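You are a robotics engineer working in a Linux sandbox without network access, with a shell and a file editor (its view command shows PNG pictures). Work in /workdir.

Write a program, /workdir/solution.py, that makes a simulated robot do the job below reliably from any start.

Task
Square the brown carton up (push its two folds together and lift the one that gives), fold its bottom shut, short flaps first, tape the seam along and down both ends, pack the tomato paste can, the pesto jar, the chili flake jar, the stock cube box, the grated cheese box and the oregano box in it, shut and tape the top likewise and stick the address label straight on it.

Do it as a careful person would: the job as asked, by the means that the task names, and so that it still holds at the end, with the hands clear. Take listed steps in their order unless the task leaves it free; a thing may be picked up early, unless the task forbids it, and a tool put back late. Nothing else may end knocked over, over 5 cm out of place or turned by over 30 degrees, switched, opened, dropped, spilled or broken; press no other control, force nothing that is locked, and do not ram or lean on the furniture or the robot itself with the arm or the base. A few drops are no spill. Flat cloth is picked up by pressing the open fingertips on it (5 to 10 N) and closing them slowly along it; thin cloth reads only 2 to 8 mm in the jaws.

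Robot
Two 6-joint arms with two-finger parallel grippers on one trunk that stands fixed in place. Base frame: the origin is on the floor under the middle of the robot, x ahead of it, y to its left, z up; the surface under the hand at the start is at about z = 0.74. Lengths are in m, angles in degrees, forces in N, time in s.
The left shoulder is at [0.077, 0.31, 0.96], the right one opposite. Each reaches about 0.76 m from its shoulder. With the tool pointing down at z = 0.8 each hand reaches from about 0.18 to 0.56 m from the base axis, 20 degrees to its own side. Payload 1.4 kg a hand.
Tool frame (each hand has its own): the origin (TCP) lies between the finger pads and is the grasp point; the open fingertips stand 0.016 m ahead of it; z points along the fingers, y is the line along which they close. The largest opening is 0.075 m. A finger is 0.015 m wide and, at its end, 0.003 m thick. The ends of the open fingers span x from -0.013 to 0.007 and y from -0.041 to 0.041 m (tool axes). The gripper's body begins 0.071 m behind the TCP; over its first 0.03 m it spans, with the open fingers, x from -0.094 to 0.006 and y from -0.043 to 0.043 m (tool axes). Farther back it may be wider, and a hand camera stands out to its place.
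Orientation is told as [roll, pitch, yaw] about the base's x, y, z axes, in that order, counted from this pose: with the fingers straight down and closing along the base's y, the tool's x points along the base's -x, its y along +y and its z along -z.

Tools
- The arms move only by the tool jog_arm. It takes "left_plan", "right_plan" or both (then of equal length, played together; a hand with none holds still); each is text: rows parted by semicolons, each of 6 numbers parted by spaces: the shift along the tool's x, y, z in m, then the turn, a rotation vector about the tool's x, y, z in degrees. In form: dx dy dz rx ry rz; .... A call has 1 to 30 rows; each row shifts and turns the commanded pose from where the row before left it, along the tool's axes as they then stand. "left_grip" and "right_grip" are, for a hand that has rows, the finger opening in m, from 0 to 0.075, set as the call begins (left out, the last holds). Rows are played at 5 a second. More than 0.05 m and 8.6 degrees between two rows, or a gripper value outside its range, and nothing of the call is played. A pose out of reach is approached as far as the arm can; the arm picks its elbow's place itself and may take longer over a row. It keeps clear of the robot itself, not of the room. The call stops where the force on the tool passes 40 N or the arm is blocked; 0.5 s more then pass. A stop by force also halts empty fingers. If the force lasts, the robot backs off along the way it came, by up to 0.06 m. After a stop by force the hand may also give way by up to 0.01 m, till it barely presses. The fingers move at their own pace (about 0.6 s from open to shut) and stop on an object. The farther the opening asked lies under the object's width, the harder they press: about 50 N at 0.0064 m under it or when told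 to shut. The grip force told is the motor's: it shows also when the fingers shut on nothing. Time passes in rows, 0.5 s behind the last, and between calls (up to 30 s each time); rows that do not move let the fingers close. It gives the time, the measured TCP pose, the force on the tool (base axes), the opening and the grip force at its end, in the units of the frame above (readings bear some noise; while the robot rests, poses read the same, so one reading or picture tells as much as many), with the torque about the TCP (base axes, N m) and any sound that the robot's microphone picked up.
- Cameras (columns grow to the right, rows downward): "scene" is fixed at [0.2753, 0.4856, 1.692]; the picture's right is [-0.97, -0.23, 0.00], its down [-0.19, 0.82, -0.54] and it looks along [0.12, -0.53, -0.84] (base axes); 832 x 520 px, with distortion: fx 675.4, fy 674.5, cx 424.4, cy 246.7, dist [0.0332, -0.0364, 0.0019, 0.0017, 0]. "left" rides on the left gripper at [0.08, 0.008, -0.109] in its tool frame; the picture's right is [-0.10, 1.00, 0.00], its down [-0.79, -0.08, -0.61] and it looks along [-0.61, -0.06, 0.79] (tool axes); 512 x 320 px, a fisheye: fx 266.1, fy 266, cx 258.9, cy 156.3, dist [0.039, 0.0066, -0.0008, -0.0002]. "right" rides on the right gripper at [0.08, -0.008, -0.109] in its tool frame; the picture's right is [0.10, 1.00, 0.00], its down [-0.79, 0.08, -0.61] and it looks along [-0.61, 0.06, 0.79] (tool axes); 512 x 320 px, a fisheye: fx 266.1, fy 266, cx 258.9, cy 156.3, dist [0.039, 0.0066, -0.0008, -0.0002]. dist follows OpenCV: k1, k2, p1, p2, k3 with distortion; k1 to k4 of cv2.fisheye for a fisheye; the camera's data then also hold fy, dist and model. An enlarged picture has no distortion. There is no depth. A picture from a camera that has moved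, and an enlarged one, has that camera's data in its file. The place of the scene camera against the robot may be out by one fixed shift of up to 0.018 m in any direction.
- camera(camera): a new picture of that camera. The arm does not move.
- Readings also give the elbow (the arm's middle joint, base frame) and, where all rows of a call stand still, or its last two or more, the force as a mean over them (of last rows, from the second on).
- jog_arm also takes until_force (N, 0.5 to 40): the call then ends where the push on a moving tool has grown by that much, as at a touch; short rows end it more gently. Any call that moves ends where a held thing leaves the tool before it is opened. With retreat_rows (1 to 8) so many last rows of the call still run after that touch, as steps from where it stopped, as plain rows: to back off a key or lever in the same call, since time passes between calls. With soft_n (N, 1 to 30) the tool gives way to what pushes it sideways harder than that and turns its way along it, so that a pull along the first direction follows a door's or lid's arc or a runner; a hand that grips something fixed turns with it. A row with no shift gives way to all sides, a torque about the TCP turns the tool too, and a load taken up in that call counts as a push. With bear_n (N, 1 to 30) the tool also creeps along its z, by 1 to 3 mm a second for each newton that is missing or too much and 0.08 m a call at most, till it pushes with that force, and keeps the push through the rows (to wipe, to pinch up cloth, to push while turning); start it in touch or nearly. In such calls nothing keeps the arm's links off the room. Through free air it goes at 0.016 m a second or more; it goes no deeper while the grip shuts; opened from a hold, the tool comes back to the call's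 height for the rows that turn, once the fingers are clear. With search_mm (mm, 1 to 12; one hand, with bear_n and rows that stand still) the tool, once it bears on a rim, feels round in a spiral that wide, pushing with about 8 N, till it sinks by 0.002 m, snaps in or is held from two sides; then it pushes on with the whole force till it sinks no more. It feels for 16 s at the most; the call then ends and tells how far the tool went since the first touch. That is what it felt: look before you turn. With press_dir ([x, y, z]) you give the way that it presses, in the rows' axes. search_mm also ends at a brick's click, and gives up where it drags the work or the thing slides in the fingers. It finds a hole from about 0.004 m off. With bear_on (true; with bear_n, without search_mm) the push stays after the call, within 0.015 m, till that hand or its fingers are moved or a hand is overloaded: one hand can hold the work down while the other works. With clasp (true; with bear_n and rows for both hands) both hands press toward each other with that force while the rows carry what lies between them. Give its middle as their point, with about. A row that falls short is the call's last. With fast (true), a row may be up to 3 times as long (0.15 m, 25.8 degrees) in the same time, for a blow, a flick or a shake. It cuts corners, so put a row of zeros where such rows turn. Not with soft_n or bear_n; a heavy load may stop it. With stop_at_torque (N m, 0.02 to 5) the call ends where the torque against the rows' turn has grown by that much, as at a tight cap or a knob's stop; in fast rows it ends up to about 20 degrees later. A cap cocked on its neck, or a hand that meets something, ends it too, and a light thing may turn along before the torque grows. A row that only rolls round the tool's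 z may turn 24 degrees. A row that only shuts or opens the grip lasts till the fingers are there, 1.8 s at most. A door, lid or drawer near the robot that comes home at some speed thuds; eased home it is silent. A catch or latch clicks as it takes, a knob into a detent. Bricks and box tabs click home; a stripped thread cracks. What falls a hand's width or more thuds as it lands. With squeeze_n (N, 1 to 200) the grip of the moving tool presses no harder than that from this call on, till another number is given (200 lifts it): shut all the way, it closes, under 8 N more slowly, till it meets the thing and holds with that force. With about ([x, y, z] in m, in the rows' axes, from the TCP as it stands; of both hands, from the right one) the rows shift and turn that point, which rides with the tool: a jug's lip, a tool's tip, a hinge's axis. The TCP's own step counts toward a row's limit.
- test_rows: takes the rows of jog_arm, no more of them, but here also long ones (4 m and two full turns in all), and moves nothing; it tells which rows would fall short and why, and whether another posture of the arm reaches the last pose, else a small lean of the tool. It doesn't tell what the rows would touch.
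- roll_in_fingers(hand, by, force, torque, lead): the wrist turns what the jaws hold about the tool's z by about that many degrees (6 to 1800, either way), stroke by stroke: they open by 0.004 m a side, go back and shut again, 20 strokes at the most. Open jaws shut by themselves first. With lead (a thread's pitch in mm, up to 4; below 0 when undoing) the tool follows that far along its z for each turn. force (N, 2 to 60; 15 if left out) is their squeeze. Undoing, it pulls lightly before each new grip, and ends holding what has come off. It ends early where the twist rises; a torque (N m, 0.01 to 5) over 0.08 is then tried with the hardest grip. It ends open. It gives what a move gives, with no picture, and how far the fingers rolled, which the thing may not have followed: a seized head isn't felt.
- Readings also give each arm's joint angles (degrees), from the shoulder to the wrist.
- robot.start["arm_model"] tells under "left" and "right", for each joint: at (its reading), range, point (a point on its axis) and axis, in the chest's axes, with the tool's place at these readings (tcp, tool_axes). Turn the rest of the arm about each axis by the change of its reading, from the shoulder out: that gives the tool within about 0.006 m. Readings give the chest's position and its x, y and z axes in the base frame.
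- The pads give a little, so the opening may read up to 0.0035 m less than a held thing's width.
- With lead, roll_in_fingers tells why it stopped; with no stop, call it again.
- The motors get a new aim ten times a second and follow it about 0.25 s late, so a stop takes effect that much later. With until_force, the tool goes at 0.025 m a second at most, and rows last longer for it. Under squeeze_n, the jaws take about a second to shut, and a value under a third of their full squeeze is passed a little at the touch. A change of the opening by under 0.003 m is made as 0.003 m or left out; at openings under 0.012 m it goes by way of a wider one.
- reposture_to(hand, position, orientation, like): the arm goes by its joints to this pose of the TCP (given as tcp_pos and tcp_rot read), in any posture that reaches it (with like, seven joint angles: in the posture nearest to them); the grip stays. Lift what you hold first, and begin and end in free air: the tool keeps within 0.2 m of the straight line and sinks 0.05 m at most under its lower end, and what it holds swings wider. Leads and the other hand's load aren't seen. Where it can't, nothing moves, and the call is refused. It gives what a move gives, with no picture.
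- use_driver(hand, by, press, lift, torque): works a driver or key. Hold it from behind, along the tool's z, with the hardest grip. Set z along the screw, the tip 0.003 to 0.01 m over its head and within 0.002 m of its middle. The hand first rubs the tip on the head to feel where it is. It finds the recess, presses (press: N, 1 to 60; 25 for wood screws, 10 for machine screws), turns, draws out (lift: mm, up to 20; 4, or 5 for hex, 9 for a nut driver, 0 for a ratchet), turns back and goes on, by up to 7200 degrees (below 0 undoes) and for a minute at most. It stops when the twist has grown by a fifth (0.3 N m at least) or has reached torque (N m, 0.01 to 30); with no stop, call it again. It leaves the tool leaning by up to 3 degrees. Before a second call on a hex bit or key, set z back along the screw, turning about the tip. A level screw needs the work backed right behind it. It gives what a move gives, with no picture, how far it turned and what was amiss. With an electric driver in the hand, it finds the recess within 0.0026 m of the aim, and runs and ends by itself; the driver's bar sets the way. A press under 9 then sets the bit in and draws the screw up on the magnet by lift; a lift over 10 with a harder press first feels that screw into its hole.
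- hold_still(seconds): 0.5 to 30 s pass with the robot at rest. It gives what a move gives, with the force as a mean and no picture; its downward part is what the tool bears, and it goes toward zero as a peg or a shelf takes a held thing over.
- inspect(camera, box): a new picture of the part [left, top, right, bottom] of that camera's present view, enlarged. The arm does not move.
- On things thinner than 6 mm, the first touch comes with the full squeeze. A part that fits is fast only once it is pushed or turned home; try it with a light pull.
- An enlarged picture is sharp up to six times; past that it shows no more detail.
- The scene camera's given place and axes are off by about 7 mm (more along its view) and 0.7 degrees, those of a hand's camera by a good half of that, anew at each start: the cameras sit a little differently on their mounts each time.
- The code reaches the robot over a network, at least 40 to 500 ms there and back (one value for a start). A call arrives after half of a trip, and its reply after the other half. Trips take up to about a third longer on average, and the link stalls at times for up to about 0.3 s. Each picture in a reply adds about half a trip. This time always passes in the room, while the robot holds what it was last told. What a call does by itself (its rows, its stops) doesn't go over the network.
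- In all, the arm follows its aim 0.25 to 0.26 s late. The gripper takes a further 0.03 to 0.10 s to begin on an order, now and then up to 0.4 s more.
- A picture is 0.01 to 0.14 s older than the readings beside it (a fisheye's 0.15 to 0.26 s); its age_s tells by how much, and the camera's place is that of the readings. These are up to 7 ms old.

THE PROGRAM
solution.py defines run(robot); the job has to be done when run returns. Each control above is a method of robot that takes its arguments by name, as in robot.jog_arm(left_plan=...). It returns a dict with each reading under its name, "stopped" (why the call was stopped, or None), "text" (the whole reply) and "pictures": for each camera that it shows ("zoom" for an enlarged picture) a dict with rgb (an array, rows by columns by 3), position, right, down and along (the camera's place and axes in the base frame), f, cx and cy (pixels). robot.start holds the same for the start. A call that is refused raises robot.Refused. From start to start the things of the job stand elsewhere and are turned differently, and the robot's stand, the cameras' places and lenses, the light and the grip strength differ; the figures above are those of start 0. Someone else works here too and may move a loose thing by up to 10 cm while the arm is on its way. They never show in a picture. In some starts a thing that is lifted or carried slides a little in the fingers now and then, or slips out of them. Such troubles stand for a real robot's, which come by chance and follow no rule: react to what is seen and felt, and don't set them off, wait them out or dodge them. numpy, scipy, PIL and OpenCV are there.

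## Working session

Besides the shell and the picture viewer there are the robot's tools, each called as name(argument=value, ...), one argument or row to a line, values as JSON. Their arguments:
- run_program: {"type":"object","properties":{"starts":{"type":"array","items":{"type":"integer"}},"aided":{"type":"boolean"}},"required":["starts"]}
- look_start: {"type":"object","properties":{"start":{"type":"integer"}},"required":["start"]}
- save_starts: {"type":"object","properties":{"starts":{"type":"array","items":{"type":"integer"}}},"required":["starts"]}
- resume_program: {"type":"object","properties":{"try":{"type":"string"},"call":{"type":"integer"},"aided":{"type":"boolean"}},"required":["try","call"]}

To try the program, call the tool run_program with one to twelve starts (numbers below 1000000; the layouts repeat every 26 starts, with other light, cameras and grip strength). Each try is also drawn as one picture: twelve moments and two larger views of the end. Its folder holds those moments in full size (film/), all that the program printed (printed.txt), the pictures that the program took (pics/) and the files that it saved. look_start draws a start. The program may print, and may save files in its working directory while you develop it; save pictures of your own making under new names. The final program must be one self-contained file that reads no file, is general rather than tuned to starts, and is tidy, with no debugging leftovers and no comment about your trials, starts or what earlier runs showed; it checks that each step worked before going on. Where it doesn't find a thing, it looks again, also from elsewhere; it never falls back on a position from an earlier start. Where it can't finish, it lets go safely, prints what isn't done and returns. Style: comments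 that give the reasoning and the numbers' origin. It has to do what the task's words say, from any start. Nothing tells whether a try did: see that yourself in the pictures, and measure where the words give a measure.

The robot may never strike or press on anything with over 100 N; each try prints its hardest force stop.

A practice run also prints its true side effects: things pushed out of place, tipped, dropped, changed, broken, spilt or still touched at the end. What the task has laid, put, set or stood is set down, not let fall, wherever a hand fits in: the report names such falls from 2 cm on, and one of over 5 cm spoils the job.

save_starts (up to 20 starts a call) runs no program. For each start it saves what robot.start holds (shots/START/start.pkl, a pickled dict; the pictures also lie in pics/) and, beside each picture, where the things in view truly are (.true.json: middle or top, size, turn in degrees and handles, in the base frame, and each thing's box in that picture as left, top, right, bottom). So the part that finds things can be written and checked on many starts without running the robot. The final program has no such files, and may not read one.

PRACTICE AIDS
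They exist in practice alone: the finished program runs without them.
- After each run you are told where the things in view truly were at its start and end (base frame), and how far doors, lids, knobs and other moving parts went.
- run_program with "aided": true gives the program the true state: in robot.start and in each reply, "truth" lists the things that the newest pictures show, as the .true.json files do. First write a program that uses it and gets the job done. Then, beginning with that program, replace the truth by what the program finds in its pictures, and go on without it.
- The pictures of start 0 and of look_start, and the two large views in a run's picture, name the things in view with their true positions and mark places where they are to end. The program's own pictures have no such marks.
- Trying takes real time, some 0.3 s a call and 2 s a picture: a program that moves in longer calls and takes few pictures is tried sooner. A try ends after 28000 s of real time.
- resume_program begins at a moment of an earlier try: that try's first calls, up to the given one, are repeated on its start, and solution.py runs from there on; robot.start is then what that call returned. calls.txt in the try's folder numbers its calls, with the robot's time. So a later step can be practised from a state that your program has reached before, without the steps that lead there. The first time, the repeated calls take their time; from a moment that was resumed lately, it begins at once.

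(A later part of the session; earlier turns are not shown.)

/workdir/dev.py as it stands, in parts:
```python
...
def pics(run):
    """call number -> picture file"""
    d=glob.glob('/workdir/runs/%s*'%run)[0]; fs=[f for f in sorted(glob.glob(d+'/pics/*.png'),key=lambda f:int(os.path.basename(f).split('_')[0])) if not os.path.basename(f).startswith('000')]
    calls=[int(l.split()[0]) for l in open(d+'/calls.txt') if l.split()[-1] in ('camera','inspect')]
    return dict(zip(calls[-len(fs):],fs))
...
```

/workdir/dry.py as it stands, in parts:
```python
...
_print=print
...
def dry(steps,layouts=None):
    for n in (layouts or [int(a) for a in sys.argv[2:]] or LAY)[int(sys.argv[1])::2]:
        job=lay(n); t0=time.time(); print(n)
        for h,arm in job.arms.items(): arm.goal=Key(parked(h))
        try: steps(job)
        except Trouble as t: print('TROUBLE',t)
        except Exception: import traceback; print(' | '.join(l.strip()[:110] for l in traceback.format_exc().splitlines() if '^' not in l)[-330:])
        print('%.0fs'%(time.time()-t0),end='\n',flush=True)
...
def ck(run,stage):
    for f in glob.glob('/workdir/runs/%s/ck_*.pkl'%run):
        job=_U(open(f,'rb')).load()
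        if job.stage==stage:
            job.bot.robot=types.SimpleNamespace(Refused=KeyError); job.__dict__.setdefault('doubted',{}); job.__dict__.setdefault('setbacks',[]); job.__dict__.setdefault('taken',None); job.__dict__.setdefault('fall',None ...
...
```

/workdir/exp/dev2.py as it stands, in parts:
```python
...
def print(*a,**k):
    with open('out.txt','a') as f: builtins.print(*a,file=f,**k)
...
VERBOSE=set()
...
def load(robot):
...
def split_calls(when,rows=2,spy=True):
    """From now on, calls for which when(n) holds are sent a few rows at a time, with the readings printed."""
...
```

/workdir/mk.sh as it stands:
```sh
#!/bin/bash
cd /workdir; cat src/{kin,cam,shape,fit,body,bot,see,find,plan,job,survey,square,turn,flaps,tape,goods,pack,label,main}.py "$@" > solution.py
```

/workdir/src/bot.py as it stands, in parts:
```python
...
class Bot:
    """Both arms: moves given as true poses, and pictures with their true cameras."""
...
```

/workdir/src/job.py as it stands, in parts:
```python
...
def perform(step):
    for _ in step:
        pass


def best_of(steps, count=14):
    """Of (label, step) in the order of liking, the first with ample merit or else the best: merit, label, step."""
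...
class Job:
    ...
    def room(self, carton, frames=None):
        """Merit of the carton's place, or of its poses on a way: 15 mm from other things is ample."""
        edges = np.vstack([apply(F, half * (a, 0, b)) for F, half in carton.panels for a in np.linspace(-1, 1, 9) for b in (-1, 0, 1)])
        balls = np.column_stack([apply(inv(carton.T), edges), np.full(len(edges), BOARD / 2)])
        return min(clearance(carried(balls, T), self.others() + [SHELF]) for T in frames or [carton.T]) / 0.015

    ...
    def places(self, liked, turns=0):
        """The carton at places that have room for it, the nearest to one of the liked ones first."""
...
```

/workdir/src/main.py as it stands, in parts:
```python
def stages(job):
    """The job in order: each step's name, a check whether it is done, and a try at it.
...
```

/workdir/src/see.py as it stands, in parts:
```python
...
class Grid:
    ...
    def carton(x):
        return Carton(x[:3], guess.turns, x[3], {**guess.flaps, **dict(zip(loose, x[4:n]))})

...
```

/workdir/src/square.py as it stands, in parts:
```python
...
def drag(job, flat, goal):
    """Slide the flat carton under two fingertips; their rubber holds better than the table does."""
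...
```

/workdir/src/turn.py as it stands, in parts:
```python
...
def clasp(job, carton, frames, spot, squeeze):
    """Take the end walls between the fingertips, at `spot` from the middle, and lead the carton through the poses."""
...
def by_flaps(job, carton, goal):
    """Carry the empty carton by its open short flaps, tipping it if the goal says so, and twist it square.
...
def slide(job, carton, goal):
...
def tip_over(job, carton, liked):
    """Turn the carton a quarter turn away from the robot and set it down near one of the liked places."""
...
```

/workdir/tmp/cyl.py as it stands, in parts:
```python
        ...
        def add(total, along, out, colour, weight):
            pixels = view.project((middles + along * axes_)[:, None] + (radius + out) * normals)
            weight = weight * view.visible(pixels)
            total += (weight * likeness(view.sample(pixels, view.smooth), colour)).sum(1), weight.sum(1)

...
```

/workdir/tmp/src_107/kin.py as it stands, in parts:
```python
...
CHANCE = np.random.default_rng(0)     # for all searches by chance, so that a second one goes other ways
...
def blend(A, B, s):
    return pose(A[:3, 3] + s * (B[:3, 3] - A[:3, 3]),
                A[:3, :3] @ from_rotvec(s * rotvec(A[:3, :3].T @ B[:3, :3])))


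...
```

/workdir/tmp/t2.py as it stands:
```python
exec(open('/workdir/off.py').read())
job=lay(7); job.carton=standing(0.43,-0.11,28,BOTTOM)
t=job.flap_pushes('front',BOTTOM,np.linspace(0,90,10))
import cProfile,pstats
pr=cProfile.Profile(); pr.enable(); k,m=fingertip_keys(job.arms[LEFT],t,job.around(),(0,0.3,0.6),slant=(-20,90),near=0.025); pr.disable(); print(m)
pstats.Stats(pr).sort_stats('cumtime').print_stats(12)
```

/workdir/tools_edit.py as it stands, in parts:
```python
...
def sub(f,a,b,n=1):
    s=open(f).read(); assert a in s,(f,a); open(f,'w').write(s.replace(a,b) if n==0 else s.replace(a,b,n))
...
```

```bash
cd /workdir && cat src/turn.py
```

```text
# By the way the carton rests: how far above its middle the fingertips take it to slide it, and their squeeze.
SLIDES = {1: (-0.02, 8), 2: (-0.03, 10), 3: (0.0, 14)}


def clasp(job, carton, frames, spot, squeeze):
    """Take the end walls between the fingertips, at `spot` from the middle, and lead the carton through the poses."""
    bot, keys = job.bot, {}
    yield job.room(carton, frames[1:]) + 0.5
    held = spot @ carton.T[:3, :3]
    boxes = [carton_panels(T, carton.shear, carton.flaps) for T in frames]
    for hand in (RIGHT, LEFT):
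        touches = [Touch(apply(T, held + SIDE[hand] * HALF[0] * X), -SIDE[hand] * T[:3, 0], -SIDE[hand] * squeeze * T[:3, 0],
                         panels, T[:3, :3] @ frames[0][:3, :3].T) for T, panels in zip(frames, boxes)]
        # Fingers that point straight at a wall skid off it; slanted by 42 degrees or more they hold.
        keys[hand], merit = fingertip_keys(job.arms[hand], touches, job.around(), (0.0, 0.3, 0.6), slant=(42, 90))
        yield merit
    yield
    out = {h: SIDE[h] * carton.along for h in HANDS}
    job.travel({h: eased(keys[h][0], 0.016 * out[h]).T for h in HANDS}, {h: 0.0 for h in HANDS})
    # The walls lean by some millimetres, so close in till the two tips together lag behind their aims.
    for depth in np.arange(0.0, 0.025, 0.005):
        bot.move({h: [eased(keys[h][0], -depth * out[h])] for h in HANDS}, step=0.005)
        felt = {h: job.arms[h].miss(keys[h][0]) @ out[h] for h in HANDS}
        if sum(felt.values()) + 2 * depth > 0.007:
            break
    else:
        raise Trouble('the fingertips met no carton')
    trace('note', job, 'felt', felt)  #D
    keys = {h: [Key(shifted(k.T, felt[h] * SIDE[h] * T[:3, 0]), k.force, k.at) for k, T in zip(keys[h], frames)] for h in HANDS}
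    bot.move({h: keys[h][:1] for h in HANDS})
    for i in range(1, len(frames), 4):
        bot.move({h: keys[h][i:i + 4] for h in HANDS}, step=0.012, turn=4)
        trace('spy', job)  #D
        tips = [apply(job.arms[h].tool(), keys[h][0].at) for h in HANDS]
        if np.linalg.norm(tips[0] - tips[1]) < LENGTH - 0.03:
            raise Trouble('the carton has slipped from the fingertips')
    bot.move({h: [eased(keys[h][-1]), eased(keys[h][-1], 0.016 * SIDE[h] * frames[-1][:3, 0])] for h in HANDS}, step=0.008)


def flap_grip(panels, hand, end, slant, aside):
    """A key that pinches a short flap `aside` from the middle of its edge, the fingers slanted within its plane."""
    F = panels[3 * WALLS.index(hand) + (3 + end) // 2][0]
    normal = -SIDE[hand] * end * F[:3, 1]
    return key_at(apply(F, (SIDE[hand] * aside, 0, FLAP / 2 - 0.019)), rot(normal, -slant) @ axes(-F[:3, 2], y=normal), TIP)


def drawn_back(key):
    return eased(key, -0.036 * key.T[:3, 2])


def pinch_keys(job, hand, end, moments):
    """The best pinch to keep while the panels go through these moments: its merit and its keys."""
    arm, best = job.arms[hand], (-9.0, None)
    grips = list(itertools.product(range(-30, 49, 6), (-0.045, -0.02, 0.02, 0.045)))
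    for grip in sorted(grips, key=lambda grip: -arm.margin(flap_grip(moments[2], hand, end, *grip))):
        keys = [flap_grip(panels, hand, end, *grip) for panels in moments]
        probes = list(zip([drawn_back(keys[0]), drawn_back(keys[-1])] + keys[::2], [moments[0], moments[-1]] + moments[::2]))
        merit = 1.0
        for key, panels in probes:
            merit = min(merit, arm.margin(key) / 13)
            if merit > best[0]:
                merit = min(merit, clearance(arm.balls(key.T, 0.03), panels + job.around()) / 0.008)
            if merit <= best[0]:
                break
        best = max(best, (merit, keys), key=first)
        if merit == 1:
            break
    return best


def by_flaps(job, carton, goal):
    """Carry the empty carton by its open short flaps, tipping it if the goal says so, and twist it square.

    Squeezed from outside, a carton with its bottom open would fold up.  The wrists cannot follow a quarter
    turn, so it goes in three stages, between which it rests on an edge and the hands take a new hold in turn.
    One hand is enough for a stage that the other cannot reach.
    """
    bot, tilt = job.bot, 90 * (goal.turns - carton.turns)
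    end, stages = BOTTOM if carton.turns < 2 else TOP, []

    def state(share, lift):
        there = carton.at(carton.place + share * (goal.place - carton.place))
        T = turned(there.T, there.along, share * tilt, there.middle)
        # Twisted to 93 degrees, the walls spring back to square.
        shear = carton.shear + share * (93 - carton.shear) * carton.limp
        lowest = min(apply(F, half * CORNERS)[:, 2].min() for F, half in carton_panels(T, shear, carton.flaps))
        T = shifted(T, (TABLE + lift - lowest) * Z)
        return T, carton_panels(T, shear, carton.flaps)

    for low, high in ((0, 1 / 3), (1 / 3, 2 / 3), (2 / 3, 1)) if tilt else ((0, 1),):
        frames, moments = map(list, zip(*(state(low + (high - low) * share, lift) for share, lift
                                          in ((0, 0), (0.1, 0.014), (0.5, 0.014), (0.97, 0.014), (1, 0)))))
        yield job.room(carton, frames[1:]) + 0.5
        pinches = {hand: pinch_keys(job, hand, end, moments) for hand in HANDS}
        merits = sorted(merit for merit, _ in pinches.values())
        yield merits[0] if high == 1 else merits[1]
        enough = merits[0] if high == 1 else min(merits[1], 0.8)
        stages.append(({hand: keys for hand, (merit, keys) in pinches.items() if merit >= enough}, moments[0]))
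    yield

    def let_go(hands):
        bot.move({h: [job.arms[h].goal] for h in hands}, {h: 0.03 for h in hands}, rest=3)
        bot.move({h: [drawn_back(job.arms[h].goal)] for h in hands}, step=0.012)

    holding = []
    for keys, panels in stages:
        for hand in sorted(HANDS, key=lambda h: (h not in keys, h in holding)):
            if hand in holding:
                let_go([hand])
            if hand not in keys:
                bot.travel({hand: parked(hand)}, job.around() + panels)
                continue
            bot.travel({hand: drawn_back(keys[hand][0]).T}, job.around() + panels, {hand: 0.03})
            bot.move({hand: keys[hand][:1]}, step=0.01)
            bot.move({hand: keys[hand][:1]}, {hand: 0.0}, rest=4)
            trace('note', job, 'pinch', hand, 1000 * job.arms[hand].gap, 1000 * job.arms[hand].miss())  #D
            # The card reads 2.3 to 2.8 mm in the jaws.
            if job.arms[hand].gap < 0.0012:
                raise Trouble('the fingers have missed the flap')
        holding = list(keys)
        bot.move({h: keys[h][1:] for h in holding}, step=0.012, turn=4)
        trace('spy', job)  #D
    let_go(holding)


def first_hold(job, carton):
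    """Merit of beginning to tip a lying carton by its flaps."""
    return rate(itertools.islice(by_flaps(job, carton, carton.at(carton.place, 1)), 2))


def slide(job, carton, goal):
    if carton.shear < 45:
        return drag(job, carton, goal)
    if carton.limp:
        return by_flaps(job, carton, goal)
    height, squeeze = SLIDES[carton.turns]
    return clasp(job, carton, [blend(carton.T, goal.T, s) for s in np.linspace(0, 1, 6)], height * Z, squeeze)


def tumble(job, carton, goal):
    """Tip the carton a quarter turn away from the robot.

    The tips take it behind its middle.  As they rise, its weight turns it between them with its far lower
    edge trailing on the table; that edge swings through under the tips, and as they sink again it takes
    the carton the rest of the way.
    """
    T, u, ahead = carton.T, carton.along, carton.across
    edge = vec(*carton.place[:2], TABLE) + ahead * ((carton.corners - carton.middle) @ ahead).max()
    spot = 0.005 * Z - 0.052 * ahead
    held, lever = spot @ T[:3, :3], edge - carton.middle - spot
    over = math.degrees(math.atan2(lever @ ahead, -lever[2]))

    def tipped(tilt, share=1.0):
        return turned(turned(T, u, tilt, edge), Z, share * (goal.place[2] - carton.place[2]), edge)

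    def landing(tilt):
        return shifted(tipped(tilt), (goal.middle - tipped(90)[:3, 3]) * (1, 1, 0))

    yield (apply(landing(90) @ inv(T), [edge + s * u for s in (-HALF[0], HALF[0])])[:, 0].min() - job.table_edge) / 0.01
    swung = min(90.0, over + 27)
    way = (apply(landing(swung), held) - carton.middle - spot) * (1, 1, 0)
    frames = []
    for tilt in np.linspace(0, over, 9):
        share = np.clip((tilt - 5) / (over - 5), 0, 1)
        F = tipped(tilt, share)
        frames.append(shifted(F, (carton.middle + spot - apply(F, held)) * (1, 1, 0) + share * (way + 0.007 * Z)))
    frames.append(shifted(landing(swung), apply(frames[-1], held) - apply(landing(swung), held)))
    frames += [landing(tilt) for tilt in np.linspace(swung, 90, 1 + int((95 - swung) / 6))]
    yield from clasp(job, carton, frames + [shifted(frames[-1], -0.002 * Z)], spot, 14)


def tip_over(job, carton, liked):
    """Turn the carton a quarter turn away from the robot and set it down near one of the liked places."""
    if carton.turns == 1:
        # Its trailing edge lets a tumbling carton be steered only so far.
        liked = [np.r_[place[0], carton.place[1:] + np.clip(place[1:] - carton.place[1:], (-0.05, -12), (0.05, 12))] for place in liked]
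    way = tumble if carton.turns == 1 else by_flaps
    if way is by_flaps:
        yield first_hold(job, carton)
    merit, goal, step = best_of(((goal, way(job, carton, goal)) for goal in job.places(liked, 1)), 6)
    yield merit
    yield
    trace('note', job, 'tumble', carton.place, goal.place, merit)  #D
    job.expect(step, goal, carton.at((carton.place + goal.place) / 2), carton)


def turn_on(job, liked):
    starts = [(0.44, -0.08, 0)] if job.carton.turns == 1 else [(0.51, job.carton.place[1], 0)]
    job.do(tip_over, starts, np.array(liked, float))


def twist_square(job, carton):
    step = by_flaps(job, carton, carton)
    yield rate(step)
    yield
    job.expect(step, carton.sheared(90.0), carton)
```

```bash
cd /workdir && sed -n '/== 6 /,/== 7 /p' runs/109_start101/out.txt | cut -c1-200; cat > tmp/a.py <<'E'
exec(open('/workdir/dry.py').read())
job=ck('109_start101',8); C=job.carton
_print(C.place,C.turns,job.table_edge,'room',job.room(C),{k:np.round(v[0][:2,3],2).tolist() for k,v in job.things.items()})
import itertools
for there in itertools.islice(job.places([(0.51,C.place[1],0)]),14):
    ms=[m for m in itertools.takewhile(lambda m:m is not None,slide(job,C,there))]
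    ts=[m for m in itertools.takewhile(lambda m:m is not None,tip_over(job,there,np.array([(job.table_edge+0.06,0.05,0)])))]
    _print(np.round(there.place,3),np.round(ms,2),np.round(ts,2))
E
python3 tmp/a.py
```

```text
== 6 tape the bottom: call 261 t 609 cpu 61
261 tip_over (0.46,-0.125,34.2) 1.59
261 tumble (0.46,-0.125,34.2) (0.511,-0.12,24) 1.59
265 felt {-0.00112 0.000659}
274 LOOK89 98,54,48 k2 517,-124,20 sh88 90,90,90,90/-0,-0,-0,1 
== 7 lay it on its back: call 274 t 636 cpu 63
[ 0.517 -0.124 20.22 ] 2 0.2010000000000004 room 1.0482559152640107 {'card': [0.76, 0.0], 'wall': [0.5, -0.8], 'feeder': [0.52, -0.33], 'label': [0.46, -0.36], 'gun board': [0.34, -0.48], 'chili flake jar': [0.27, 0.28], 'grated cheese box': [0.35, 0.39], 'pesto jar': [0.37, 0.29], 'stock cube box': [0.45, 0.4], 'tomato paste can': [0.46, 0.3], 'oregano box': [0.26, 0.38], 'cloth': [0.66, 0.54], 'goods board': [0.36, 0.34], 'gun handle': [0.36, -0.57], 'gun roll': [0.33, -0.45], 'gun head': [0.37, -0.36]}
[ 0.511 -0.108  0.   ] [ 1.8  -0.22  1.6 ] [0.76 0.76]
[ 0.511 -0.12   6.   ] [ 1.64 -0.3   1.59] [0.54 0.54]
[ 0.491 -0.12   0.   ] [ 1.68 -0.25  1.57] [0.19 0.19]
[ 0.531 -0.12   0.   ] [ 1.56 -0.31  1.51] [0.84 0.84]
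[ 0.511 -0.09   0.   ] [ 2.03 -0.19  1.57] [0.76 0.76]
[ 0.491 -0.09   6.   ] [ 2.11 -0.2   1.54] [-0.21  0.  ]
[ 0.531 -0.09   6.   ] [ 1.95 -0.24  1.54] [0.93 0.93]
[ 0.531 -0.12  12.   ] [ 1.55 -0.24  1.64] [0.76 0.76]
[  0.511  -0.12  -12.   ] [ 1.3  -0.28  1.23] [0.78 0.78]
[ 0.471 -0.138  6.   ] [ 1.2  -0.3   1.54] [-0.04  0.  ]
[ 0.471 -0.138 -6.   ] [ 1.11 -0.3   1.46] [0. 0.]
[ 0.491 -0.12  18.   ] [ 1.72 -0.29  1.66] [-0.09  0.  ]
[  0.551  -0.108 -12.   ] [ 1.65 -0.28  1.15] [0.78 0.78]
[ 0.571 -0.12   0.   ] [ 1.41 -0.2   1.35] [1. 1.]
```

```bash
cd /workdir && cat src/plan.py
```

```text
class Touch:
    """One moment of a fingertip's push: where, which way, the force, and how the things stand then."""

    def __init__(self, point, push, force, boxes, turn=np.eye(3)):
        self.point, self.push, self.force = np.asarray(point, float), unit(push), np.asarray(force, float)
        self.boxes, self.turn, self.avoid = boxes, turn, None


TIP_CORNERS = vec([0.007, 0.003, 0.016], [0.007, -0.003, 0.016], [-0.005, 0.003, 0.016], [-0.005, -0.003, 0.016])
# The corners of the rail plate, the back of the motor and the camera.
OUTERMOST = np.array([(x, y, -0.067, 0.013) for x in (-0.083, -0.005) for y in (-0.03, 0.03)] + [PALM[34], PALM[-1]])


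def key_at(point, R, at, force=NO_FORCE, firm=NO_FORCE):
    return Key(pose(point - R @ at, R), force, at, firm)


def fingertip_keys(arm, touches, obstacles, follow=(0.0,), slant=(0, 90), near=0.012, firm=NO_FORCE):
    """Keys for the shut fingertips along the touches, and how good they are (1 is ample, under 0 fails).

    The hand may turn by a share (one of `follow`) of what the touched thing turns.  Of all orientations
    the one is taken that keeps farthest from joint limits, obstacles and the rest of the touched thing.
    """
    probes = [touches[i] for i in sorted(set(np.rint(np.linspace(0, len(touches) - 1, 6)).astype(int)))]
    turns = {(t, share): from_rotvec(share * rotvec(t.turn)) for t in touches for share in follow}

    def keys(R, share, some):
        frames = [turns[t, share] @ R for t in some]
        at = TIP_CORNERS[np.argmax(TIP_CORNERS @ sum(F.T @ t.push for F, t in zip(frames, some)))]
        return [key_at(t.point, F, at, t.force, firm) for F, t in zip(frames, some)]

    def posture(T, touch):
        angle = np.degrees(np.arccos(np.minimum(T[..., :3, 2] @ touch.push, 1)))
        return np.min([joint_margin(inverse(arm.hand, T)) / 14, 1 + (angle - slant[0]) / 10, 1 + (slant[1] - angle) / 20], 0)

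    def fit(balls, touch):
        """The hand has to fit in a cone that stands on the contact, with a fifth of the distance to spare."""
        away = np.linalg.norm(balls[:, :3] - touch.point, axis=1)
        spare = np.where(away > near, distances(balls, touch.boxes) / np.minimum(away + 1e-9, 0.1) / 0.2, 2)
        return np.minimum(spare, (distances(balls, obstacles) - 0.004) / 0.02)

    def merit(R, share, floor):
        worst = 2.0
        for key, touch in zip(keys(R, share, probes), probes):
            balls = arm.balls(key.T, 0.0)
            worst = min(worst, posture(key.T, touch), fit(balls[len(LINKS):], touch).min(),
                        clearance(balls[:len(LINKS)], touch.boxes + obstacles) / 0.03,
                        2.0 if touch.avoid is None else (apart(balls, touch.avoid) - 0.012) / 0.02)
            if worst <= floor:
                return worst
            worst = min(worst, arm.margin(key) / 10)
            if touch in (touches[0], touches[-1]):
                worst = min(worst, arm.margin(eased(key, -0.02 * touch.push)) / 5)      # on the way there and back
        return worst

    # All orientations are first sifted at once by the joints and by the hand's outermost points.
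    pool = ORIENTATIONS[ORIENTATIONS[:, :, 2] @ probes[len(probes) // 2].push > 0.1]
    shares = np.arange(len(pool)) % len(follow)
    bound = np.full(len(pool), 2.0)
    for touch in probes:
        live = np.nonzero(bound > -0.5)[0]
        R = np.array([turns[touch, share] for share in follow])[shares[live]] @ pool[live]
        T = poses(touch.point - R @ TIP, R)
        bound[live] = np.minimum(bound[live], posture(T, touch))
        T, live = T[bound[live] > -0.5], live[bound[live] > -0.5]
        places = (OUTERMOST[:, :3] @ T[:, :3, :3].transpose(0, 2, 1) + T[:, None, :3, 3]).reshape(-1, 3)
        balls = np.column_stack([places, np.tile(OUTERMOST[:, 3], len(live))])
        bound[live] = np.minimum(bound[live], fit(balls, touch).reshape(-1, len(OUTERMOST)).min(1))
    best = (-1.0, pool[0], follow[0])
    for i in np.argsort(-bound)[:400]:
        if bound[i] > best[0]:
            best = max(best, (merit(pool[i], follow[shares[i]], best[0]), pool[i], follow[shares[i]]), key=first)
    for spread in np.linspace(9, 1.5, 70 if best[0] > -0.6 else 0):
        R = from_rotvec(CHANCE.normal(size=3) * spread) @ best[1]
        best = max(best, (merit(R, best[2], best[0]), R, best[2]), key=first)
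    return keys(*best[1:], touches), best[0]


def eased(key, shift=NO_FORCE):
    """The key without its force, and shifted."""
    return Key(shifted(key.T, shift), NO_FORCE, key.at)


def crowding(balls, solids):
    """Grows steeply as the balls near any of the solids: by 1 for each that they touch."""
    return np.exp(-np.maximum(gaps(balls, solids).min(1), -0.03) / 0.006).sum()


def strain(arm, T):
    """Likewise for the joint limits."""
    return 2 * math.exp(-max(arm.margin(T), -30) / 4)


def least(cost, limits):
    """The step within the limits (either way) that costs least."""
    limits = np.asarray(limits, float)
    return limits * minimize(lambda u: math.log(cost(u * limits) + 0.01 * (1 + u @ u)), np.zeros(len(limits)), method='L-BFGS-B',
                             bounds=[(-1, 1)] * len(limits), options={'maxiter': 6, 'maxls': 4, 'ftol': 0.003, 'eps': 0.02}).x


def way_up(arm, T, gap, load, solids, rise, slant=0.0):
    """Poses from T upward, 0.02 m apart, each swerving and turning a little to where there is most room.

    With a slant of 1 the way leads back along the fingers.
    """
    way, drift = [T], -0.02 * slant * T[:2, 2] / max(-T[2, 2], 0.7)
    while way[-1][2, 3] < T[2, 3] + rise:
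        def step(x):
            return pose(way[-1][:3, 3] + (*(x[:2] + drift), 0.02), from_rotvec(x[2:]) @ way[-1][:3, :3])

        way.append(step(least(lambda x: crowding(arm_balls(arm.hand, step(x), gap, load), solids) + strain(arm, step(x)),
                              (0.01, 0.01, 6, 6, 6))))
    return way
```

```bash
cd /workdir && grep -n "^LENGTH\|^HALF\|^BOARD\|^FLAP" src/*.py; cat > tmp/a.py <<'E'
exec(open('/workdir/dry.py').read())
job=ck('109_start101',8); C=job.carton
import itertools
for there in itertools.islice(job.places([(0.51,C.place[1],0)]),0,8,3):
  for h,a in ((-0.03,0),(0.005,0),(0.03,0),(-0.03,-0.03),(0.005,-0.03),(0.005,-0.045)):
    ms=[m for m in itertools.takewhile(lambda m:m is not None,clasp(job,C,[blend(C.T, there.T, s) for s in np.linspace(0, 1, 6)],h*Z+a*C.across,10))]
    _print(np.round(there.place,3),h,a,np.round(ms,2))
E
python3 tmp/a.py
```

```text
src/job.py:5:BOARD_TOP = TABLE + 0.009           # of the two wooden boards that the goods and the tape gun lie on
src/shape.py:4:LENGTH, WIDTH, HEIGHT, FLAP, BOARD = 0.24, 0.17, 0.101, 0.085, 0.0035
src/shape.py:6:HALF = vec(LENGTH / 2 + BOARD, WIDTH / 2 + BOARD, HEIGHT / 2 + BOARD / 2)     # of the shut carton, outside
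src/shape.py:10:FLAPS = [(wall, end) for wall in WALLS for end in (BOTTOM, TOP)]
[ 0.511 -0.108  0.   ] -0.03 0 [ 1.8  -0.22  1.6 ]
[ 0.511 -0.108  0.   ] 0.005 0 [1.8  0.86 1.68]
[ 0.511 -0.108  0.   ] 0.03 0 [1.8  1.79 1.76]
[ 0.511 -0.108  0.   ] -0.03 -0.03 [ 1.8  -0.32  1.62]
[ 0.511 -0.108  0.   ] 0.005 -0.03 [1.8  0.81 1.64]
[ 0.511 -0.108  0.   ] 0.005 -0.045 [1.8  0.82 1.77]
[ 0.531 -0.12   0.   ] -0.03 0 [ 1.56 -0.32  1.5 ]
[ 0.531 -0.12   0.   ] 0.005 0 [1.56 0.84 1.71]
[ 0.531 -0.12   0.   ] 0.03 0 [1.56 1.78 1.83]
[ 0.531 -0.12   0.   ] -0.03 -0.03 [ 1.56 -0.35  1.56]
[ 0.531 -0.12   0.   ] 0.005 -0.03 [1.56 0.83 1.68]
[ 0.531 -0.12   0.   ] 0.005 -0.045 [1.56 0.81 1.72]
[ 0.531 -0.09   6.   ] -0.03 0 [ 1.95 -0.2   1.57]
[ 0.531 -0.09   6.   ] 0.005 0 [1.95 0.85 1.64]
[ 0.531 -0.09   6.   ] 0.03 0 [1.95 1.8  1.84]
[ 0.531 -0.09   6.   ] -0.03 -0.03 [ 1.95 -0.32  1.57]
[ 0.531 -0.09   6.   ] 0.005 -0.03 [1.95 0.83 1.63]
[ 0.531 -0.09   6.   ] 0.005 -0.045 [1.95 0.83 1.75]
```

```bash
cd /workdir && python3 - <<'E'
from tools_edit import *
sub('src/turn.py',"""# By the way the carton rests: how far above its middle the fingertips take it to slide it, and their squeeze.
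SLIDES = {1: (-0.02, 8), 2: (-0.03, 10), 3: (0.0, 14)}""","""# By the way the carton rests: how far above its middle the fingertips take it to slide it, and their squeeze.
# The lower, the less it tends to tip; the higher spots are for when something stands close beside it.
SLIDES = {1: ((-0.02, 0.0), 8), 2: ((-0.03, -0.01, 0.005), 10), 3: ((0.0,), 14)}""")
sub('src/turn.py',"""    if carton.shear < 45:
        return drag(job, carton, goal)
    if carton.limp:
        return by_flaps(job, carton, goal)
    height, squeeze = SLIDES[carton.turns]
    return clasp(job, carton, [blend(carton.T, goal.T, s) for s in np.linspace(0, 1, 6)], height * Z, squeeze)
""","""    if carton.shear < 45:
        yield from drag(job, carton, goal)
    elif carton.limp:
        yield from by_flaps(job, carton, goal)
    else:
        (heights, squeeze), frames = SLIDES[carton.turns], [blend(carton.T, goal.T, s) for s in np.linspace(0, 1, 6)]
        merit, _, step = best_of((height, clasp(job, carton, frames, height * Z, squeeze)) for height in heights)
        yield merit
        yield
        perform(step)
""")
E
cat src/tape.py
```

```text
# The tape gun in its own frame, which is the tool's frame for a plain grip on the handle from above.
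ROLLER, ROLLER_RADIUS, ROLL, ROLL_RADIUS = vec(0.189, 0.03, -0.006), 0.014, vec(0.085, -0.027, -0.006), 0.055
GUN = np.array([(x, 0, -0.006, 0.017) for x in np.arange(-0.085, 0.02, 0.015)]
               + [(*(ROLL + rot(Z, a) @ vec(0.03, 0, z)), 0.026) for a in range(0, 360, 36) for z in (-0.008, 0.008)]
               + [(x, y, z, r) for x, y, r in ((0.189, 0.03, 0.014), (0.165, 0.02, 0.014), (0.18, 0.0, 0.012))
                  for z in (-0.024, -0.006, 0.012)])
GUN_WEIGHT, GUN_MIDDLE, HANDLE = 4.5, vec(0.07, -0.015, -0.006), 0.022
GUN_HEIGHT = BOARD_TOP + 0.023      # of that frame while the gun lies on its board


def gun_solids(F):
    """Handle, roll and head of the gun lying at F."""
    return {'gun handle': (F @ pose((-0.037, 0, -0.006)), vec(0.066, 0.012, 0.016)),
            'gun roll': (F @ pose(ROLL), vec(ROLL_RADIUS, 0, 0.029)),
            'gun head': (F @ pose((0.17, 0.012, -0.006)), vec(0.035, 0.033, 0.029))}


GUN_PARTS = tuple(gun_solids(np.eye(4)))


def least_tilt(arm, *frames):
    """The least lean of the hand along the handle with which it reaches the gun at these places."""
    for tilt in range(0, 46, 3):
        if min(arm.margin(shifted(F @ pose(NO_SHIFT, rot(Y, -tilt)), h * Z)) for F in frames for h in (0, 0.075)) > 3:
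            return tilt
    raise Trouble('the tape gun lies out of reach')


def look_at_gun(job):
    points = apply(job.gun, [(x, y, -0.03) for x in (-0.1, -0.04, 0.02, 0.08, 0.12) for y in (-0.06, 0.01)])
    find_gun(job, job.look(RIGHT, points, 2, distance=0.26), job.gun[:2, 3] - 0.13, job.gun[:2, 3] + 0.13)


def take_gun(job, tilt):
    """Grip the handle from above, the hand leaning along it by `tilt`."""
    arm, grip = job.arms[RIGHT], pose(NO_SHIFT, rot(Y, -tilt))
    T = job.gun @ grip
    job.travel({RIGHT: shifted(T, 0.075 * Z)}, {RIGHT: 0.06}, rest=2)
    if confirm([job.bot.picture(RIGHT)], GUN_TOPS[1:], job.gun, 0.006) is None:
        job.doubt('tape gun', job.gun)
    job.bot.steer({RIGHT: [Key(shifted(T, h * Z)) for h in (0.045, 0.02, 0.0)]}, step=0.012)
    job.bot.move({RIGHT: [arm.goal]}, {RIGHT: 0.0}, rest=5, squeeze_n=200)
    if not arm.holds(HANDLE):
        job.bot.move({RIGHT: [arm.goal]}, {RIGHT: 0.06}, rest=4)
        raise Trouble('the fingers did not close on the handle of the tape gun')
    for name in GUN_PARTS:
        del job.things[name]
    arm.load, arm.weight = carried(GUN, inv(grip)), (GUN_WEIGHT, apply(inv(grip), GUN_MIDDLE))
    job.gun_grip = grip


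def lay_gun(job, F):
    """Lower the gun from just over F and let go."""
    arm, T = job.arms[RIGHT], F @ job.gun_grip
    job.bot.steer({RIGHT: [Key(shifted(T, h * Z)) for h in (0.015, 0.008, 0.003)]}, step=0.01)
    arm.weight = None
    job.bot.move({RIGHT: [T]}, step=0.004)
    job.bot.move({RIGHT: [T]}, {RIGHT: 0.06}, rest=4)
    arm.load, job.gun = None, F
    job.things.update(gun_solids(F))
    job.bot.move({RIGHT: [shifted(T, 0.075 * Z)]})


def lay_gun_back(job):
    T = job.gun @ job.gun_grip
    job.travel({RIGHT: shifted(T, 0.075 * Z)})
    job.bot.move({RIGHT: [shifted(T, 0.03 * Z)]})
    lay_gun(job, job.gun)


def shift_gun(job, F):
    """Move the gun a little on its board."""
    take_gun(job, least_tilt(job.arms[RIGHT], job.gun, F))
    job.bot.move({RIGHT: [shifted(place @ job.gun_grip, 0.015 * Z) for place in (job.gun, F)]}, step=0.01)
    lay_gun(job, F)


def nearer_place(job):
    """The nearest place on its board where the hand can take the gun from straight above."""
    others = job.others('gun board', *GUN_PARTS) + job.carton.panels
    options = []
    for along, aside, turn in itertools.product(np.arange(0, 0.101, 0.01), (0, 0.01, 0.02), range(0, 26, 5)):
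        F = turned(job.gun @ pose((along, -aside, 0)), Z, -turn, apply(job.gun, ROLL + (along, -aside, 0)))
        if min(job.arms[RIGHT].margin(shifted(F, h * Z)) for h in (0, 0.05)) > 5:
            options.append((along + aside + turn / 500 + 0.1 * crowding(carried(GUN, F), others), F))
    if not options:
        raise Trouble('the tape gun lies out of reach')
    return min(options, key=first)[1]


def roller_keys(carton):
    """The roller's way: up the right wall and onto the flaps, along the seam, down the left wall, and the cut.

    The gun is drawn handle first, at 10 to 105 degrees to the card: steeper, its blade touches, which is
    what cuts the tape in the end.  Tape takes from about 4 N on.  A roller that pushes over an edge would
    drag the carton along, so it goes round the edges in the air.
    """
    u, ahead = carton.along, carton.across
    wall, top = HALF[0] + ROLLER_RADIUS, HALF[2] + ROLLER_RADIUS + 0.001

    def key(s, h, angle, force=0.0, normal=NO_FORCE):
        return key_at(carton.middle + s * u + h * Z, axes(ahead, x=-rot(ahead, angle) @ u), ROLLER, force * normal, normal)

    low = -0.006                    # 58 mm under the edge; a longer tail does not come off the roll in one piece
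    up = [key(-wall - 0.02, low, 100), key(-wall, low, 100, 0, u), key(-wall, low, 100, 7, u)]
    up += [key(-wall, h, 100, 6, u) for h in (0.006, 0.02, 0.034, 0.046)]
    up += [key(-wall, 0.05, 100), key(0.003 - wall, top - 0.002, 100), key(0.012 - wall, top + 0.003, 100)]
    up += [key(s, top, angle, force, -Z) for s, angle, force in ((-0.116, 100, 0), (-0.115, 100, 5), (-0.098, 95, 9), (-0.08, 90, 10))]
    along = [key(s, top, np.interp(s, (-0.08, 0, 0.1), (90, 58, 32)), 10, -Z) for s in np.linspace(-0.06, 0.1, 8)]
    along += [key(0.106, top, 24, 8, -Z), key(0.11, top, 15, 5, -Z), key(0.117, top, 15), key(0.13, top + 0.002, 15),
              key(wall + 0.005, top - 0.003, 15), key(wall + 0.008, 0.045, 15), key(wall + 0.006, 0.04, 15)]
    down = [key(wall, 0.04, 15, force, -u) for force in (0, 2, 4, 6)]
    down += [key(wall, h, 15, 6, -u) for h in np.arange(0.032, -0.02, -0.008)] + [key(wall, -0.016, 15, 2, -u)]
    cut = [key(wall, -0.016, a, 1, -u) for a in (24, 32, 38, 44, 50)] + [key(wall + 0.03, -0.01, 50), key(wall + 0.04, 0.06, 45)]
    return up, along, down, cut


def tape(job, carton, end):
    """Tape the seam of the end that is up, while the left hand holds flaps and carton."""
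    bot, left, right = job.bot, job.arms[LEFT], job.arms[RIGHT]
    shut = carton.folded(WALLS, end, 90.0)
    up, along, down, cut = roller_keys(carton)
    probes = [up[0], up[2], up[6], up[-1], along[3], along[7], along[-1], down[3], down[-2], cut[4], cut[-1]]
    yield min(right.margin(key) for key in probes) / 8
    balls = [arm_balls(RIGHT, key.T, HANDLE, GUN) for key in probes]
    others = job.around(*GUN_PARTS)
    yield min(clearance(b, others) for b in balls) / 0.012
    top = carton.middle + HALF[2] * Z

    # The left hand first holds both long flaps down, a fingertip on each, till the tape has taken hold of them.
    def straddle(pitch, twist, aside):
        R = rot(Z, twist) @ axes(rot(carton.across, -pitch) @ -Z, y=carton.across)
        keys = [key_at(top + aside * carton.along + h * Z, R, vec(0.007, 0, 0.016), -f * Z)
                for h, f in ((0.07, 0), (0.04, 0), (0.02, 8), (0.001, 16))]
        own = arm_balls(LEFT, keys[-1].T, OPEN)
        return min(1.0, left.margin(keys[0]) / 10, left.margin(keys[-1]) / 10, clearance(own, others) / 0.02,
                   (min(apart(own, b) for b in balls[:4]) - 0.01) / 0.02) - 2 * aside, keys

    merit, hold = max((straddle(*stance) for stance in itertools.product((35, 25, 45), (0, -15, 15, -30), (0, 0.025, 0.05))), key=first)
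    yield merit
    # Later it presses on the taped top, or the roller would push the carton away from the last wall.
    touch = Touch(top + 0.01 * carton.along, -Z, -12 * Z, shut.panels)
    touch.avoid = np.vstack(balls[6:9])
    (press,), merit = fingertip_keys(left, [touch], others)
    yield merit
    yield

    def draw():
        job.travel({LEFT: hold[0].T}, {LEFT: OPEN})
        bot.move({LEFT: hold[1:]}, step=0.01)
        job.carton = shut
        trace('spy', job)  #D
        take_gun(job, 0)
        bot.move({RIGHT: [shifted(job.gun, 0.03 * Z), shifted(job.gun, 0.075 * Z)]}, step=0.01)
        try:
            job.travel({RIGHT: up[0].T})
            bot.steer({RIGHT: up}, 0.6, 0.035, 0.008)
            trace('spy', job)  #D
            bot.move({LEFT: [eased(hold[-1]), eased(hold[-1], 0.05 * Z + 0.03 * carton.along)]})
            job.park(LEFT)
            bot.steer({RIGHT: along}, 0.6, 0.035, 0.008)
            trace('spy', job)  #D
            job.travel({LEFT: eased(press, 0.02 * Z).T}, {LEFT: 0.0})
            bot.move({LEFT: [eased(press, -0.003 * Z), press]}, step=0.008)
            bot.steer({RIGHT: down}, 0.6, 0.035, 0.008)
            trace('spy', job)  #D
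            bot.move({LEFT: [eased(press), eased(press, 0.02 * Z)]})
            job.park(LEFT)
            bot.steer({RIGHT: cut}, 0.6, 0.035, 0.008)
        except Trouble as trouble:
            print('Backing off:', trouble)
            job.withdraw()
        lay_gun_back(job)
        yield

    job.expect(draw(), shut, carton)


def seal(job, end, liked):
    """Tape that end.  The gun is first set nearer if the hand cannot take it from straight above."""
    look_at_gun(job)
    if least_tilt(job.arms[RIGHT], job.gun):
        job.gun_home = job.gun if job.gun_home is None else job.gun_home
        shift_gun(job, nearer_place(job))
        look_at_gun(job)
    job.do(tape, liked, end)


def is_sealed(job, end):
    """Whether the flaps stay down and neither end wall is seen to be bare where the tape should be."""
    carton = job.carton
    if min(carton.angle(wall, end) for wall in LONG) < 80:
        return False
    for hand in HANDS:
        out, views, contrasts = SIDE[hand] * carton.along, [], [0.0]
        # Rows of points down the wall: two on the tape, which is 0.048 wide, between two beside it.
        points = np.array([[carton.middle + (HALF[0] + 0.005) * out + (HALF[2] - down) * Z + aside * carton.across
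                            for aside in (-0.045, -0.008, 0.008, 0.045)] for down in np.arange(0.012, 0.04, 0.004)])
        # In warmth the tape lies about 0.8 over the card.
        while len(views) < 3 and max(contrasts) < 0.3:
            views += job.look(hand, points.reshape(-1, 3), 1, -out - 0.7 * Z, 0.27, views)
            rows = warmth(views[-1].sample(views[-1].project(points), views[-1].smooth))[views[-1].shows(points).all(1)]
            contrasts += [np.median(rows @ vec(-0.5, 0.5, 0.5, -0.5))] if len(rows) > 2 else []
        trace('note', job, 'tape end', len(views), contrasts[1:])  #D
        job.park(hand)
        if contrasts[1:] and max(contrasts) < 0.3:
            return False
    return True


def return_gun(job):
    look_at_gun(job)
    shift_gun(job, job.gun_home)
    job.gun_home = None
```

View /workdir/runs/109_start100/film.png

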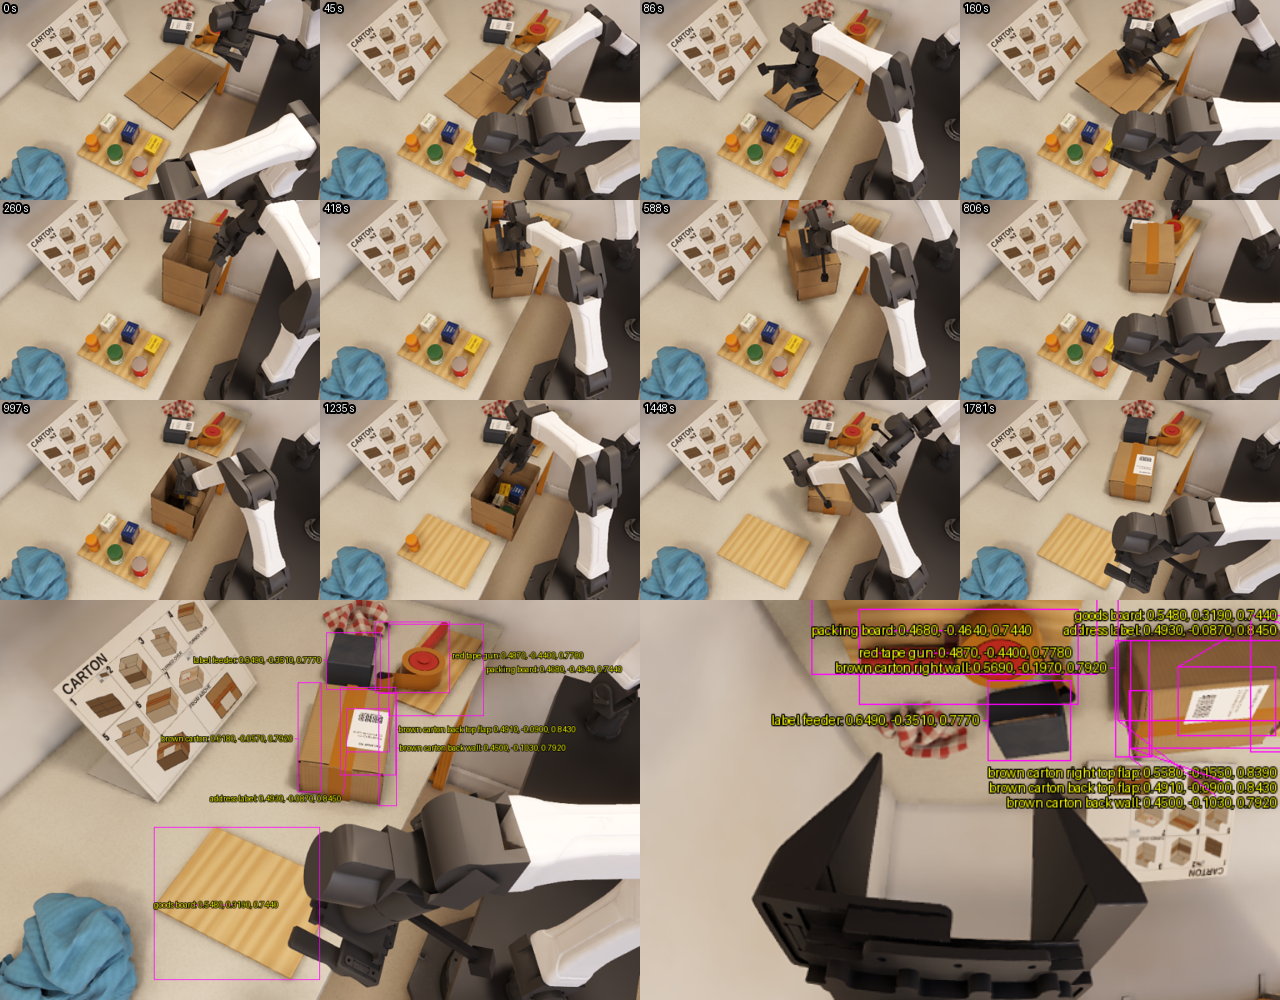

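```bash
cd /workdir && cat > tmp/a.py <<'E'
import pickle,glob,numpy as np
for d in sorted(glob.glob('/workdir/runs/10[79]_*')):
    out=[];
    for f in sorted(glob.glob(d+'/views_*.pkl')):
        T=pickle.load(open(f,'rb'))[1]
        if T and 'red tape gun' in T:
            g=T['red tape gun']; s=(*np.rint(np.array(g['centre'][:2])*1000).astype(int),round(g.get('turn',0)))
            if not out or out[-1]!=s: out.append(s)
    print(d[-8:],[tuple(int(v) for v in np.subtract(o,out[0])) for o in out[1:]])
E
python3 tmp/a.py; cat > tmp/b.py <<'E'
exec(open('/workdir/dev.py').read())
P=pics('109_start100'); print([c for c in P if 155<c<380])
E
python3 tmp/b.py; sed -n 163,200p runs/109_start100/calls.txt | awk '{printf "%s:%s ",$1,$2}'; grep -n "def steer" -A42 src/bot.py
```

```text
_start78 []
_start79 []
_start80 []
_start81 []
_start82 [(7, -3, 0)]
_start83 []
_start84 []
_start85 []
_start86 []
_start87 []
start100 [(6, -4, 0)]
start101 []
start103 []
start106 []
_start88 []
_start89 []
_start90 []
_start91 []
_start92 []
_start95 []
[157, 158, 160, 162, 166, 238, 239, 241, 244, 248, 292, 293, 295, 297, 301, 373, 374, 376, 379]
163:392.7 164:395.1 165:401.0 166:401.3 167:403.1 168:404.5 169:405.8 170:408.3 171:411.0 172:418.2 173:419.3 174:420.8 175:422.1 176:423.4 177:424.9 178:426.2 179:427.4 180:428.7 181:430.0 182:431.3 183:432.6 184:433.9 185:435.8 186:437.6 187:439.9 188:444.0 189:445.9 190:448.4 191:451.0 192:453.3 193:455.4 194:457.5 195:459.6 196:461.6 197:463.2 198:464.9 199:466.2 200:467.5 202:    def steer(self, paths, gain=0.8, limit=0.025, step=0.02):
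203-        """Go key by key, and aim each beyond its place by what the ones before were missed.
204-
205-        A newton more than reckoned bends a wrist by up to 5 mm at the fingertip; this takes it out again.
206-        """
207-        trims = {h: np.zeros(3) for h in paths}
208-        for keys in zip(*paths.values()):
209-            self.move({h: [self.arms[h].trimmed(k, trims[h])] for h, k in zip(paths, keys)}, step=step)
210-            for hand, key in zip(paths, keys):
211-                miss = self.arms[hand].miss(key)
212-                if np.linalg.norm(miss) > 0.032:
213-                    raise Trouble('the %s hand is held up at %s' % (hand, np.round(apply(key.T, key.at), 2)))
214-                trim = trims[hand] - gain * miss
215-                trim -= key.firm * (key.firm @ trim)
216-                trims[hand] = trim * min(1.0, limit / (np.linalg.norm(trim) + 1e-9))
217-            trace('steer', self, paths, keys)  #D
218-
219-    def travel(self, goals, obstacles, grips=None, room=0.025, rest=0):
220-        """Go by the joints to far poses, round the obstacles and the other arm."""
221-        shutting = {h: grip for h, grip in (grips or {}).items() if grip < self.arms[h].gap - 0.02}
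222-        if shutting:
223-            self.play({h: [self.arms[h].aim] * 2 for h in shutting}, shutting)
224-        ways = {h: self.route(h, T, obstacles, room, (grips or {}).get(h)) for h, T in goals.items()}
225-        if len(goals) == 2 and not (all(ways.values()) and self.pass_each_other(ways)):
226-            for hand in sorted(goals, key=lambda h: ways[h] is None):
227-                self.travel({hand: goals[hand]}, obstacles, grips and {h: grips[h] for h in grips if h == hand}, room, rest)
228-            return
229-        for hand, way in ways.items():
230-            if way is None and room > 0.015:
231-                return self.travel(goals, obstacles, grips, 0.012, rest)
232-            if way is None:
233-                raise Trouble('no free way for the %s hand to %s' % (hand, np.round(goals[hand][:3, 3], 2)))
234-        for hand, T in goals.items():
235-            self.arms[hand].goal = Key(T)
236-        self.follow({h: [self.arms[h].command(Key(T)) for T in w[1:]] for h, w in ways.items()}, grips, rest=rest)
237-
238-    def pass_each_other(self, ways):
239-        count = max(map(len, ways.values()))
240-        padded = {h: w + w[-1:] * (count - len(w)) for h, w in ways.items()}
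241-        for i in range(count - 1):
242-            legs = [[self.arms[h].balls(forward(h, q)) for q in np.linspace(inverse(h, w[i]), inverse(h, w[i + 1]), 12)]
243-                    for h, w in padded.items()]
244-            if min(apart(a, b) for a, b in zip(*legs)) < 0.02:
```

```bash
cd /workdir && cat > exp/t3.py <<'E'
@guarded
def run(robot):
    VERBOSE.add('spy')
    split_calls(lambda b: 163<=b.n<215, rows=6)
    job=load(robot); S=stages(job)
    n0=job.bot.n
    c=Bot.call
    def stop(self,name,**k):
        if self.n>225: raise KeyError('enough')
        return c(self,name,**k)
    Bot.call=stop
    CHANCE.bit_generator.state=np.random.default_rng(0).bit_generator.state
    S[6][2]()
E
./mk.sh exp/dev2.py exp/t3.py; cat exp/t2.py
```

```text
@guarded
def run(robot): go_on(robot)
```

resume_program(
  try="109_start100",
  call=158,
  aided=true,
)

```text
start 100: the program ran to its end; ended at 500 s after 68 calls; force stops 0; side effects: parcel gun is still touched; parcel back bottom is still touched; parcel front bottom is still touched; picture: runs/110_start100/film.png
truly, at the start (base frame, m): brown carton middle [0.527, 0.022, 0.742], turned -102.0 degrees; tomato paste can middle [0.45, 0.368, 0.78], turned -95.0 degrees; brown carton inside top [0.483, 0.031, 0.828], turned -102.0 degrees; pesto jar middle [0.548, 0.369, 0.782], turned -90.0 degrees; chili flake jar middle [0.646, 0.37, 0.784], turned -85.0 degrees; stock cube box middle [0.451, 0.268, 0.764], turned -91.0 degrees; grated cheese box middle [0.549, 0.269, 0.778], turned -86.0 degrees; oregano box middle [0.647, 0.27, 0.774], turned -92.0 degrees; address label middle [0.624, -0.358, 0.815], turned -74.0 degrees; brown carton back bottom flap middle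 [0.399, -0.124, 0.752], turned to 0.0 degrees (shut 90.0, open 0.0); brown carton right bottom flap middle [0.395, -0.159, 0.745], turned to -0.0 degrees (shut 90.0, open 0.0); brown carton front bottom flap middle [0.435, 0.042, 0.742], turned to 0.0 degrees (shut 90.0, open 0.0); brown carton left bottom flap middle [0.447, 0.075, 0.749], turned to 0.0 degrees (shut 90.0, open 0.0); brown carton back wall middle [0.491, -0.144, 0.752], turned to 178.0 degrees (shut 90.0, open 0.0); brown carton left wall middle [0.535, 0.056, 0.749], turned to 2.0 degrees (shut 90.0, open 0.0); brown carton back top flap middle [0.582, -0.164, 0.752], turned to 0.0 degrees (shut 90.0, open 0.0)
truly, at the end (base frame, m): brown carton middle [0.428, -0.174, 0.876], turned -53.0 degrees; tomato paste can middle [0.45, 0.368, 0.78], turned -95.0 degrees; brown carton inside top [0.497, -0.122, 0.921], turned -53.0 degrees; pesto jar middle [0.548, 0.369, 0.782], turned -90.0 degrees; chili flake jar middle [0.646, 0.37, 0.784], turned -85.0 degrees; stock cube box middle [0.451, 0.268, 0.764], turned -91.0 degrees; grated cheese box middle [0.549, 0.269, 0.778], turned -86.0 degrees; oregano box middle [0.647, 0.27, 0.774], turned -92.0 degrees; address label middle [0.624, -0.358, 0.815], turned -74.0 degrees; brown carton front bottom flap middle [0.456, -0.152, 0.951], turned to 56.3 degrees (shut 90.0, open 0.0); brown carton back bottom flap middle [0.54, -0.096, 0.95], turned to 58.5 degrees (shut 90.0, open 0.0); red tape gun middle [0.351, 0.09, 0.992], turned -50.0 degrees; brown carton left bottom flap middle [0.45, -0.062, 0.924], turned to 89.0 degrees (shut 90.0, open 0.0); brown carton right bottom flap middle [0.548, -0.186, 0.924], turned to 89.0 degrees (shut 90.0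, open 0.0); brown carton back wall middle [0.57, -0.074, 0.876], turned to 92.3 degrees (shut 90.0, open 0.0); brown carton left wall middle [0.425, -0.027, 0.876], turned to 87.7 degrees (shut 90.0, open 0.0)
truly, parts that move: brown carton back bottom flap turns from 90 (shut) to 0 (open) degrees: 0 at the start, 0 to 90.3 on the way, 58.5 at the end; brown carton right bottom flap turns from 90 (shut) to 0 (open) degrees: -0 at the start, -1.6 to 146.9 on the way, 89 at the end; brown carton front bottom flap turns from 90 (shut) to 0 (open) degrees: 0 at the start, 0 to 90.3 on the way, 56.3 at the end; brown carton left bottom flap turns from 90 (shut) to 0 (open) degrees: 0 at the start, -1.4 to 145.7 on the way, 89 at the end; brown carton back wall turns from 90 (shut) to 0 (open) degrees: 178 at the start, 45 to 178 on the way, 92.3 at the end; brown carton left wall turns from 90 (shut) to 0 (open) degrees: 2 at the start, 2 to 135 on the way, 87.7 at the end; brown carton back top flap turns from 90 (shut) to 0 (open) degrees: 0 at the start, 0 to 1 on the way, 1 at the end; brown carton left top flap turns from 90 (shut) to 0 (open) degrees: 0 at the start, 0 to 0 on the way, -0 at the end
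```

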